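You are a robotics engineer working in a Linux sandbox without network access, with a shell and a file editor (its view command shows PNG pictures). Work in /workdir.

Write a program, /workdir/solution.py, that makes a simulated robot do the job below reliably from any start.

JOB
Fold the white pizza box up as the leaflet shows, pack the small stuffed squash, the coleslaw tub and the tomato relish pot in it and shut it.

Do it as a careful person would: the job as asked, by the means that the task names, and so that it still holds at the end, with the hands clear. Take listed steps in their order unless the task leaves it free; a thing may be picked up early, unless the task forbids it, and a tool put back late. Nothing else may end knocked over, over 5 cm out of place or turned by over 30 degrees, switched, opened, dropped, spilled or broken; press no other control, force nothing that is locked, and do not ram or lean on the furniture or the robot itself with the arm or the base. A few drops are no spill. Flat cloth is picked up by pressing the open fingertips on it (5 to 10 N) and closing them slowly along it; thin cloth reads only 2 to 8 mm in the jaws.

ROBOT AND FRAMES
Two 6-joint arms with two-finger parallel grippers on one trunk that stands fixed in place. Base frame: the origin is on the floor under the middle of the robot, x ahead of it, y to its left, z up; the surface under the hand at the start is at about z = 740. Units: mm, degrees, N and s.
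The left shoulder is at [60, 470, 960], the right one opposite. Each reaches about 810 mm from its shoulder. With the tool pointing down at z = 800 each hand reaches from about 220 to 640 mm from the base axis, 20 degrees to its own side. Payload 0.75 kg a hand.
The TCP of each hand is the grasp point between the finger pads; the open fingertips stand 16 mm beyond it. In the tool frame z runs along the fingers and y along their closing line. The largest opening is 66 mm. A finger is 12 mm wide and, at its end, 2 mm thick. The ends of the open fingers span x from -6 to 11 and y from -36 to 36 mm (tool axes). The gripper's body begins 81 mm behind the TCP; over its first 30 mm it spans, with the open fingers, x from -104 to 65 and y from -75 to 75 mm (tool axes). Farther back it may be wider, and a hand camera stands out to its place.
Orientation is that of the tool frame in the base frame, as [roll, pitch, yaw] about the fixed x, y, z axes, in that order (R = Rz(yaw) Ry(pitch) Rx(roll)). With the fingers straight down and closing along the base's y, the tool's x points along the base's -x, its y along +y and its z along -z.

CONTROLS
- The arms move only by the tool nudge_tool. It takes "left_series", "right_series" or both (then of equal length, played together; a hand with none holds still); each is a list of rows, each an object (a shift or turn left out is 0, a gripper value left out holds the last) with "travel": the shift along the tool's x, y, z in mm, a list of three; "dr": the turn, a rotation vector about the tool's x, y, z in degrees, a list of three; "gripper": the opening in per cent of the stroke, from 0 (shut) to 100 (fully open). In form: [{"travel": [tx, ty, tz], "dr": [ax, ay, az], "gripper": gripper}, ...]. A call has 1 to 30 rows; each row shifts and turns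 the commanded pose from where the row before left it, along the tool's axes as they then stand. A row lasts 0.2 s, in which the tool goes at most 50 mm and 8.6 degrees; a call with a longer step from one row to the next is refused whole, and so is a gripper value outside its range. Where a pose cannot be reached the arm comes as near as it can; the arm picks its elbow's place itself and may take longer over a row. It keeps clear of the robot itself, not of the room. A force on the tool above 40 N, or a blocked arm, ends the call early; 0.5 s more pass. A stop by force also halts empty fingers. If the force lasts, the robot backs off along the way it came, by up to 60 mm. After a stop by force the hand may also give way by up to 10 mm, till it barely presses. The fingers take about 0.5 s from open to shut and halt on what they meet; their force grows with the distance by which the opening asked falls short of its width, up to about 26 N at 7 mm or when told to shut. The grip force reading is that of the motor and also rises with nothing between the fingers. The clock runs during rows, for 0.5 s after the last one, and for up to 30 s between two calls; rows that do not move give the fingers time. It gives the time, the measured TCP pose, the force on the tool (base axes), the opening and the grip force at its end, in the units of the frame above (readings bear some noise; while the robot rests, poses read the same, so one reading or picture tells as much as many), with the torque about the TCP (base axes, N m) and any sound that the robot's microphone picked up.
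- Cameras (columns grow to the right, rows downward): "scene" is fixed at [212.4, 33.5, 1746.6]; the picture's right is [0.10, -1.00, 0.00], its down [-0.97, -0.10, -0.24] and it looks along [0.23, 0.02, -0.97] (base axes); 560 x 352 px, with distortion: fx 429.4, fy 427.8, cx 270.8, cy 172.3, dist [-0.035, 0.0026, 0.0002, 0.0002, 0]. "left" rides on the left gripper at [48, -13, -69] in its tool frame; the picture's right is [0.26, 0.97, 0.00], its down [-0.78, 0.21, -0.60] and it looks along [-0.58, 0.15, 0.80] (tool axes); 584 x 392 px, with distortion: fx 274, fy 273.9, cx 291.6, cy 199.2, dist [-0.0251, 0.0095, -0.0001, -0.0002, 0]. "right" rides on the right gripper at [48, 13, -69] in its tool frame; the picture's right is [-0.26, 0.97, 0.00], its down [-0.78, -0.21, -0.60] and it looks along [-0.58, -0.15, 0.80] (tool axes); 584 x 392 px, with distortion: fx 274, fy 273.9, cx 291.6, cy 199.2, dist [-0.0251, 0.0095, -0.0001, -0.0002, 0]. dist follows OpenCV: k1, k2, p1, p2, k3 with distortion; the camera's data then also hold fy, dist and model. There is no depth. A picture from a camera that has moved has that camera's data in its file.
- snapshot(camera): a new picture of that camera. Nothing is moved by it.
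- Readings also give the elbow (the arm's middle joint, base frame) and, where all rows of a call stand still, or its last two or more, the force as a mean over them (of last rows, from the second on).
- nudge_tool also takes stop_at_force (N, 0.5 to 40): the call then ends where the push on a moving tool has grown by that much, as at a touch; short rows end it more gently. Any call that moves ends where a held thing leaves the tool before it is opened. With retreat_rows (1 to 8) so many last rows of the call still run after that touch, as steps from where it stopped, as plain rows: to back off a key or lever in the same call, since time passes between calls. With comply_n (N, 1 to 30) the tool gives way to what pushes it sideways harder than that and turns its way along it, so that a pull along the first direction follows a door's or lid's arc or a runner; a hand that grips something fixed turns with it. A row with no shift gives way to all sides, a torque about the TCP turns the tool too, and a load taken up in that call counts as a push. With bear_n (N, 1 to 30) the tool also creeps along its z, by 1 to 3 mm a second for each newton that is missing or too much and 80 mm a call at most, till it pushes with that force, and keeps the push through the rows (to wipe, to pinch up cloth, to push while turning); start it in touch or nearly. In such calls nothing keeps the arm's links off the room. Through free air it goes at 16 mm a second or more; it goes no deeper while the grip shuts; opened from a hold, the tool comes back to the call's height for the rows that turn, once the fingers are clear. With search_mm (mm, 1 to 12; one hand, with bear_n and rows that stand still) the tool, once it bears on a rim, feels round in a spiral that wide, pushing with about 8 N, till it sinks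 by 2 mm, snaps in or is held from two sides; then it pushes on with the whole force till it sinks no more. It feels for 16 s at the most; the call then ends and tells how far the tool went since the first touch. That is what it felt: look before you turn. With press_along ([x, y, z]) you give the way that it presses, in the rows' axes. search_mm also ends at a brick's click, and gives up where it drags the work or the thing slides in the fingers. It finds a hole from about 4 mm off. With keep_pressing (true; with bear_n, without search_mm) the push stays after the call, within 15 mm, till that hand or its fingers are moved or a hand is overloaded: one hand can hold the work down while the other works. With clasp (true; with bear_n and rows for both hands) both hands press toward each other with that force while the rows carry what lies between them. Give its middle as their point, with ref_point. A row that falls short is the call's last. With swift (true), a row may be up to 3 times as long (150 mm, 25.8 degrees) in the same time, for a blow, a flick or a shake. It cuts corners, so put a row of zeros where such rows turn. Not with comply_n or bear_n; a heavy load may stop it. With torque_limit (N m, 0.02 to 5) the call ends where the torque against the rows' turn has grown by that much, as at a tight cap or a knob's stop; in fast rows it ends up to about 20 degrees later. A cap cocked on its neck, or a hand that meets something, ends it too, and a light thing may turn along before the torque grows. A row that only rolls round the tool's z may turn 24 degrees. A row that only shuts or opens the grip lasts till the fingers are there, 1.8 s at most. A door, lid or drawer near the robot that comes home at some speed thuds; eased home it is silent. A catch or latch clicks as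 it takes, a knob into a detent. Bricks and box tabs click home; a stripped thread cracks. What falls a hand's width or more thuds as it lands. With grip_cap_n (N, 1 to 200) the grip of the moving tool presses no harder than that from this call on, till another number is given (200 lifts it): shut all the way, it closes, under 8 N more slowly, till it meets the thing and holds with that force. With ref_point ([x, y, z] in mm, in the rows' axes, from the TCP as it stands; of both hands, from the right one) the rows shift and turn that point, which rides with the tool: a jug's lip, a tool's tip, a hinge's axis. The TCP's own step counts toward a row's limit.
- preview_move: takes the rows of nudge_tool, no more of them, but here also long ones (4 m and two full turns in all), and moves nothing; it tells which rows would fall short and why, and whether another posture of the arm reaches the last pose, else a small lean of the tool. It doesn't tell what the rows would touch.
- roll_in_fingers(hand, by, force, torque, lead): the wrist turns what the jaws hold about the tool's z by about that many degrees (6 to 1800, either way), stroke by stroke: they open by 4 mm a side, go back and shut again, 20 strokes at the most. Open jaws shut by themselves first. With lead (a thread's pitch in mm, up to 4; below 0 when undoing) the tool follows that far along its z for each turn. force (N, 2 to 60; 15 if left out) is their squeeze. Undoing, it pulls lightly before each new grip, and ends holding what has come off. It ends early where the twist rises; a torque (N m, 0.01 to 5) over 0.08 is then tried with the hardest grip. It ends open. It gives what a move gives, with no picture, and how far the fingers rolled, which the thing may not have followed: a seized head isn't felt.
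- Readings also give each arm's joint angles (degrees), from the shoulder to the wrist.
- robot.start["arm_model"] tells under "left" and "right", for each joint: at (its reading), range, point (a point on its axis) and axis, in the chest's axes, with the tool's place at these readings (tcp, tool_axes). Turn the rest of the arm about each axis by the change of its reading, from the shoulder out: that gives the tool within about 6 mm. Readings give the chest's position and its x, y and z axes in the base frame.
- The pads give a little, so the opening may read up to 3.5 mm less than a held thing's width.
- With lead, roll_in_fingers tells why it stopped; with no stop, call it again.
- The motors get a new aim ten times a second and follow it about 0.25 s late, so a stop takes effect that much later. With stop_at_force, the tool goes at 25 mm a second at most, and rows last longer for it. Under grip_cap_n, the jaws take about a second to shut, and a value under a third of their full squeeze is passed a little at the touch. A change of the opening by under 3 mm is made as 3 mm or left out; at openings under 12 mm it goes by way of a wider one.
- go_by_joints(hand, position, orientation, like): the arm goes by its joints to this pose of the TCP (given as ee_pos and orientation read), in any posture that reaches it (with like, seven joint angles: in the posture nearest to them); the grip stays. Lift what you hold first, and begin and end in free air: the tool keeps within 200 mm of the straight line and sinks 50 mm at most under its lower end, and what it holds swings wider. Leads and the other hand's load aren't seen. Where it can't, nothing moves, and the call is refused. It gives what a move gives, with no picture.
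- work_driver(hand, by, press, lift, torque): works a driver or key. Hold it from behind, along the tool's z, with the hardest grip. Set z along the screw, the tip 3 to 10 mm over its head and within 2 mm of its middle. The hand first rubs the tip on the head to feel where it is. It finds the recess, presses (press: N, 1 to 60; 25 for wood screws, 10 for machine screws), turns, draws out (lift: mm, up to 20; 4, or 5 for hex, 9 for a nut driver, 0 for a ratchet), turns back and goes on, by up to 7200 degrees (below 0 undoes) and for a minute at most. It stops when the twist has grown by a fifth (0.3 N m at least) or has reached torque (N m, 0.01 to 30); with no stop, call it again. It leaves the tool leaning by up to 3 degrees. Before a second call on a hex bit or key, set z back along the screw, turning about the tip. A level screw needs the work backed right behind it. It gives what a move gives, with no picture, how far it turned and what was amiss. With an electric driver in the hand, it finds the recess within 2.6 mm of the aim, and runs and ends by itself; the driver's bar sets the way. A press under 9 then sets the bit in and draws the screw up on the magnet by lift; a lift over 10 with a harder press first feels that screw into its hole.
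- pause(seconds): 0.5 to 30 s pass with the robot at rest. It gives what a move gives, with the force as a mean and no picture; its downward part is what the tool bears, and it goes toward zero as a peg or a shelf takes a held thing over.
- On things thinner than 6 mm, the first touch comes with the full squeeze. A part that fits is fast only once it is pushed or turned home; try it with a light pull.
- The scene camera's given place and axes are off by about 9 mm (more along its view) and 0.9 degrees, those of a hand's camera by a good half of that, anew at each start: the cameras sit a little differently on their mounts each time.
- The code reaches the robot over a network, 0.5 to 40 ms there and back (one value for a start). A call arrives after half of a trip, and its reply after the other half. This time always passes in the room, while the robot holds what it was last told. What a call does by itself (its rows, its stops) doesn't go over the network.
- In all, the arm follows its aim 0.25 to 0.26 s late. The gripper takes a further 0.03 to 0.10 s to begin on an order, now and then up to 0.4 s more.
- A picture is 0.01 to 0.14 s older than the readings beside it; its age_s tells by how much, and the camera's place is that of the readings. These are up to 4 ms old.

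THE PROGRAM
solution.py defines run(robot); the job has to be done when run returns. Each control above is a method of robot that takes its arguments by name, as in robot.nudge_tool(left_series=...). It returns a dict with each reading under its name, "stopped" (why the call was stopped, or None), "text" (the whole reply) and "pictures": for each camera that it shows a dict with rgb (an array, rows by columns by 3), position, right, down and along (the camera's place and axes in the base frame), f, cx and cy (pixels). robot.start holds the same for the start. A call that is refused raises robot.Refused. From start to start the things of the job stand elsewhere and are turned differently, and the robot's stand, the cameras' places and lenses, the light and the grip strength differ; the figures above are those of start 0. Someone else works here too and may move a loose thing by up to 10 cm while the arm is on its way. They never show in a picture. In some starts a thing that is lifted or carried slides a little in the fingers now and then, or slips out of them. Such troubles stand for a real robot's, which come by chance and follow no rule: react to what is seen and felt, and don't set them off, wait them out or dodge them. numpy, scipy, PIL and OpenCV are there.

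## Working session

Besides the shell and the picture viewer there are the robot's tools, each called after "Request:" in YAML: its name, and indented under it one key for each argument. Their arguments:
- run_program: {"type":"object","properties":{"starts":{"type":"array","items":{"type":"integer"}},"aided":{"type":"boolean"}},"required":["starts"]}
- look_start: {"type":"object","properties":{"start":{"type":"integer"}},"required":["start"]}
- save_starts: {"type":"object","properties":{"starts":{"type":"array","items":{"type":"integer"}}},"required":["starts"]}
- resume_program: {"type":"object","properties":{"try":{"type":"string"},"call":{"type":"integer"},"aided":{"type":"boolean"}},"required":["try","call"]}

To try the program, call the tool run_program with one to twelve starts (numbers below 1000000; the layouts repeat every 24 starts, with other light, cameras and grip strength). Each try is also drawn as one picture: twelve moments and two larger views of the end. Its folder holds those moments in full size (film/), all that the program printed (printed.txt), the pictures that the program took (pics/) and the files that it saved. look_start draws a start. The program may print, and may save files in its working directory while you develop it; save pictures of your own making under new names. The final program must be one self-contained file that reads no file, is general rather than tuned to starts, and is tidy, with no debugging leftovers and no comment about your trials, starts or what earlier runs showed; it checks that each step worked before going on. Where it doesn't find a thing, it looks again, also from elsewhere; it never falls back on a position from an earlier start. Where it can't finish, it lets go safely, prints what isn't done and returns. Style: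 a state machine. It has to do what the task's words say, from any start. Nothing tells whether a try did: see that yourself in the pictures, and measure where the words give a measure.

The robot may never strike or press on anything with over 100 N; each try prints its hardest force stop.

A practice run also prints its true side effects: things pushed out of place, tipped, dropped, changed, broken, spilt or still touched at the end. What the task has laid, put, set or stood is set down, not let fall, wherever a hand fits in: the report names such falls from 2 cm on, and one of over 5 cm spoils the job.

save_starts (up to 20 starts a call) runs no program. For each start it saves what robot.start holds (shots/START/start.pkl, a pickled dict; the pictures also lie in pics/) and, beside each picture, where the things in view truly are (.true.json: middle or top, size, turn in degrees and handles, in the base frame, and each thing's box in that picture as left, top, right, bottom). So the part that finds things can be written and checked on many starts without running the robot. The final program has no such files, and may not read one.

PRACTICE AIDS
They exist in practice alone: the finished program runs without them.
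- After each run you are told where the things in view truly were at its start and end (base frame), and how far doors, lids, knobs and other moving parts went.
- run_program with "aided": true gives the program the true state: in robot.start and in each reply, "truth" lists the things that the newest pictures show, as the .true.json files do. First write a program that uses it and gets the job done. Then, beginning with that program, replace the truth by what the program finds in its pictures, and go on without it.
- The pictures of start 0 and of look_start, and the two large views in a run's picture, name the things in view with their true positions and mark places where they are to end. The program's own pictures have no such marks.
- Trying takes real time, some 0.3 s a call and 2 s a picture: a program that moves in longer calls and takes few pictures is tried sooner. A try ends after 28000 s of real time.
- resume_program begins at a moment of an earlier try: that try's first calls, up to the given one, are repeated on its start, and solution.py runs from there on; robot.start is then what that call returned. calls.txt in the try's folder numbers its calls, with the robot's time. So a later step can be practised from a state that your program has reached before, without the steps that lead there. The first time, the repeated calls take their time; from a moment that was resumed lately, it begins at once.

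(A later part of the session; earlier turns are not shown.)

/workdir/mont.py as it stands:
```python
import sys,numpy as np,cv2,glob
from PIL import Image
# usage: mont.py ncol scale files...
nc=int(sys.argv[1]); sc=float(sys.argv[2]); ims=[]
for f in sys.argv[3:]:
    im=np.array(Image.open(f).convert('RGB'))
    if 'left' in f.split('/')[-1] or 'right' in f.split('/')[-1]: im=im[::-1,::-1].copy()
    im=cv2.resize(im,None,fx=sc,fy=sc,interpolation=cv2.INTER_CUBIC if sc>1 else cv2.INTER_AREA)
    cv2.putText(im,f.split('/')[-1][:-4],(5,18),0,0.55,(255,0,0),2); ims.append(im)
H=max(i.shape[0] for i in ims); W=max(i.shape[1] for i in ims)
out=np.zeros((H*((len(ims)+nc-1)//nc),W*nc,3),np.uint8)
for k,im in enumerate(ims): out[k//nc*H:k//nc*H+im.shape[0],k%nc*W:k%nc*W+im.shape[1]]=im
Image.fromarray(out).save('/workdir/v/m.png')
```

View /workdir/v/m.png

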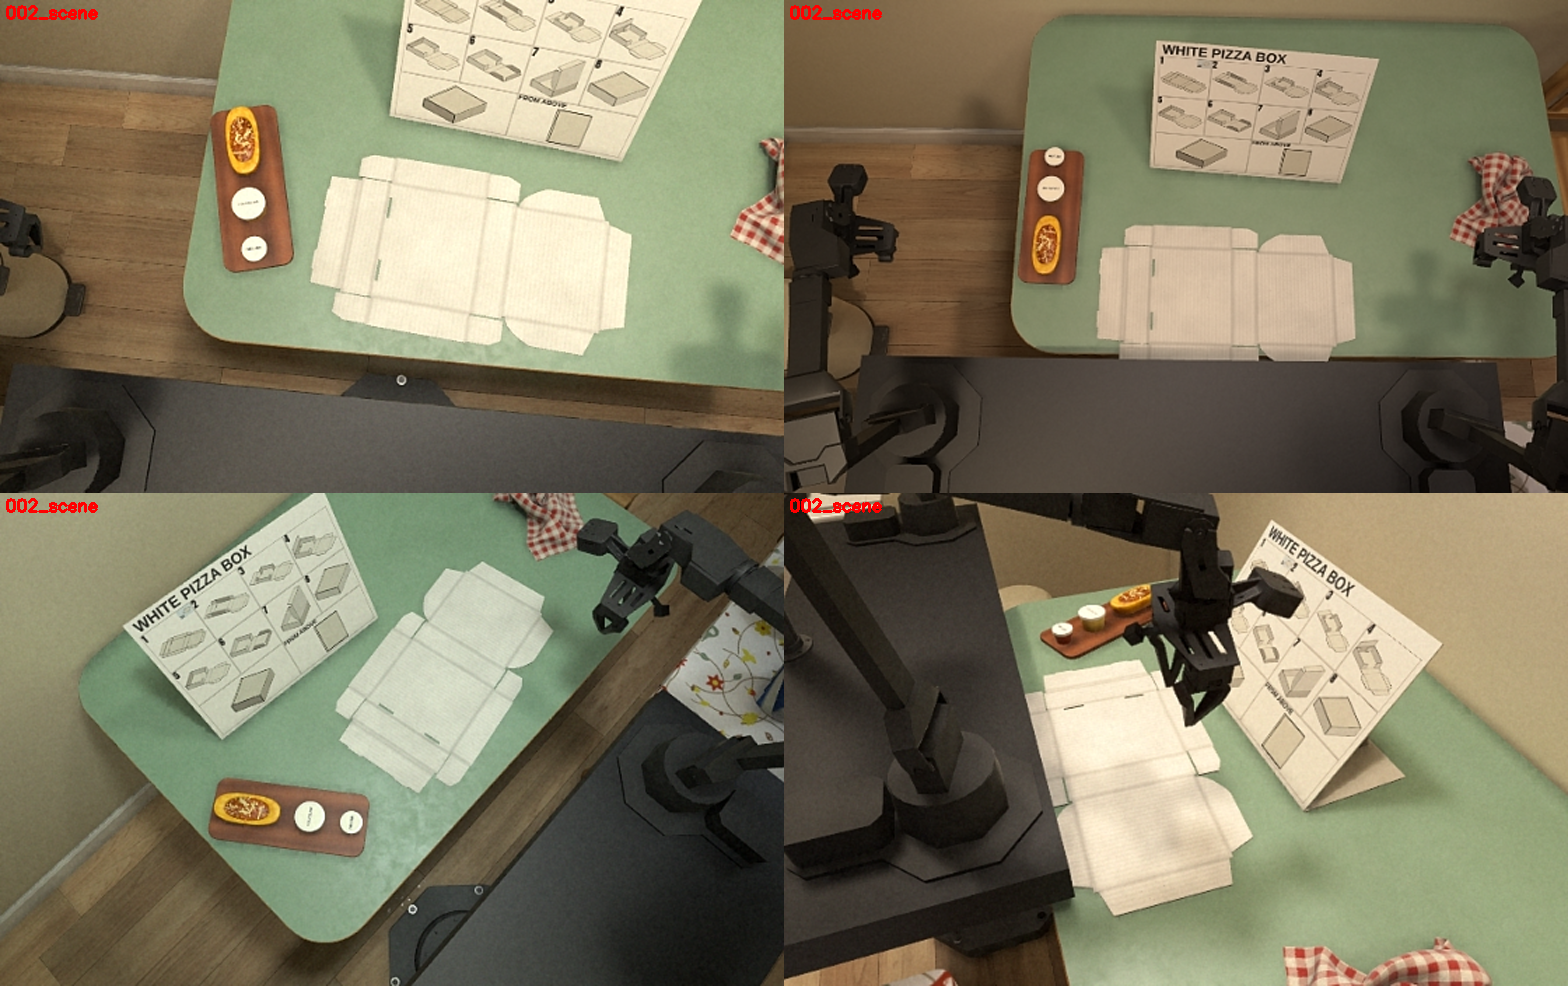

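```bash
cd /workdir; python3 mont.py 4 0.7 $(ls runs/083_start7/pics/0*_{right,left}.png | sort | grep -v 000_)
```

```text
(no output)
```

View /workdir/v/m.png

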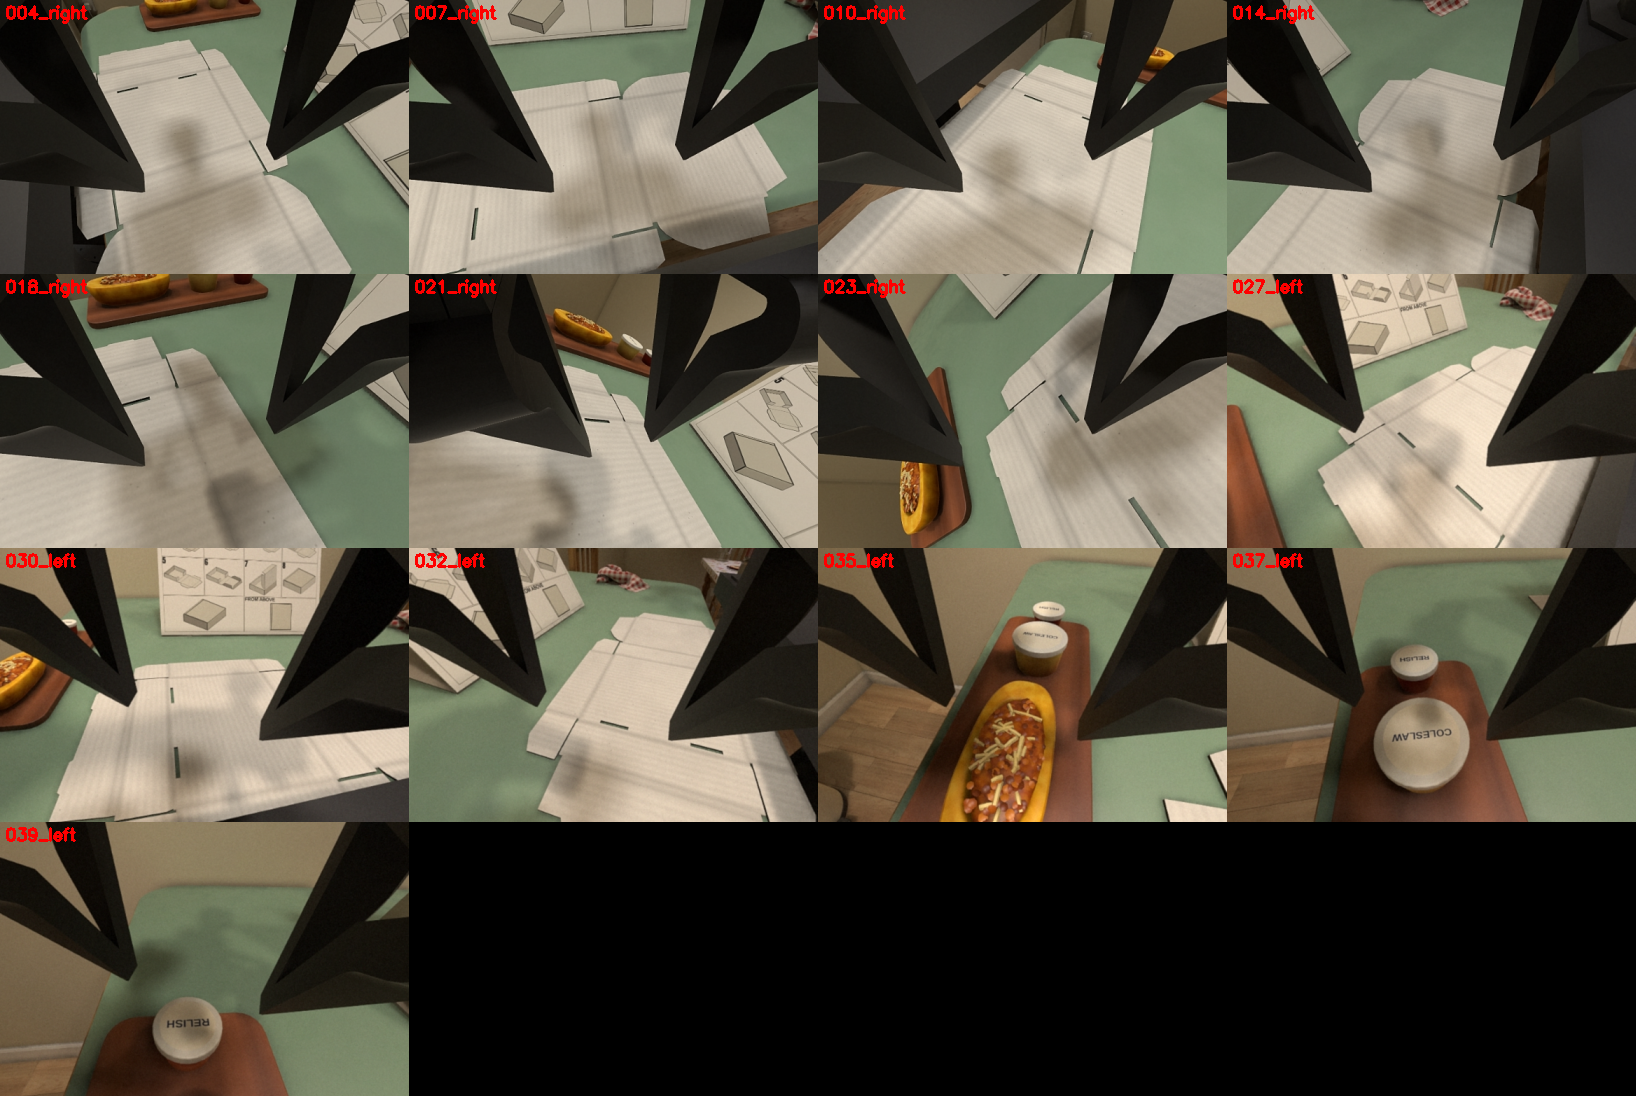

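```bash
cd /workdir; ls runs/0{40,42,46,52,54,55,56,58}_start12/pics/*right.png | tr '\n' ' '; python3 mont.py 3 1.0 $(ls runs/040_start12/pics/*right.png | tail -1) $(ls runs/042_start12/pics/*right.png | tail -2) $(ls runs/046_start12/pics/*right.png | tail -2)  $(ls runs/054_start12/pics/*right.png | tail -3) $(ls runs/058_start12/pics/*right.png | tail -1)
```

```text
runs/040_start12/pics/000_right.png runs/040_start12/pics/058_right.png runs/042_start12/pics/123_right.png runs/042_start12/pics/124_right.png runs/042_start12/pics/143_right.png runs/042_start12/pics/159_right.png runs/046_start12/pics/146_right.png runs/046_start12/pics/147_right.png runs/046_start12/pics/175_right.png runs/046_start12/pics/182_right.png runs/052_start12/pics/176_right.png runs/052_start12/pics/193_right.png runs/052_start12/pics/197_right.png runs/054_start12/pics/204_right.png runs/054_start12/pics/209_right.png runs/054_start12/pics/212_right.png runs/054_start12/pics/214_right.png runs/055_start12/pics/238_right.png runs/055_start12/pics/258_right.png runs/055_start12/pics/287_right.png runs/056_start12/pics/240_right.png runs/058_start12/pics/241_right.png runs/058_start12/pics/269_right.png runs/058_start12/pics/298_right.png 
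```

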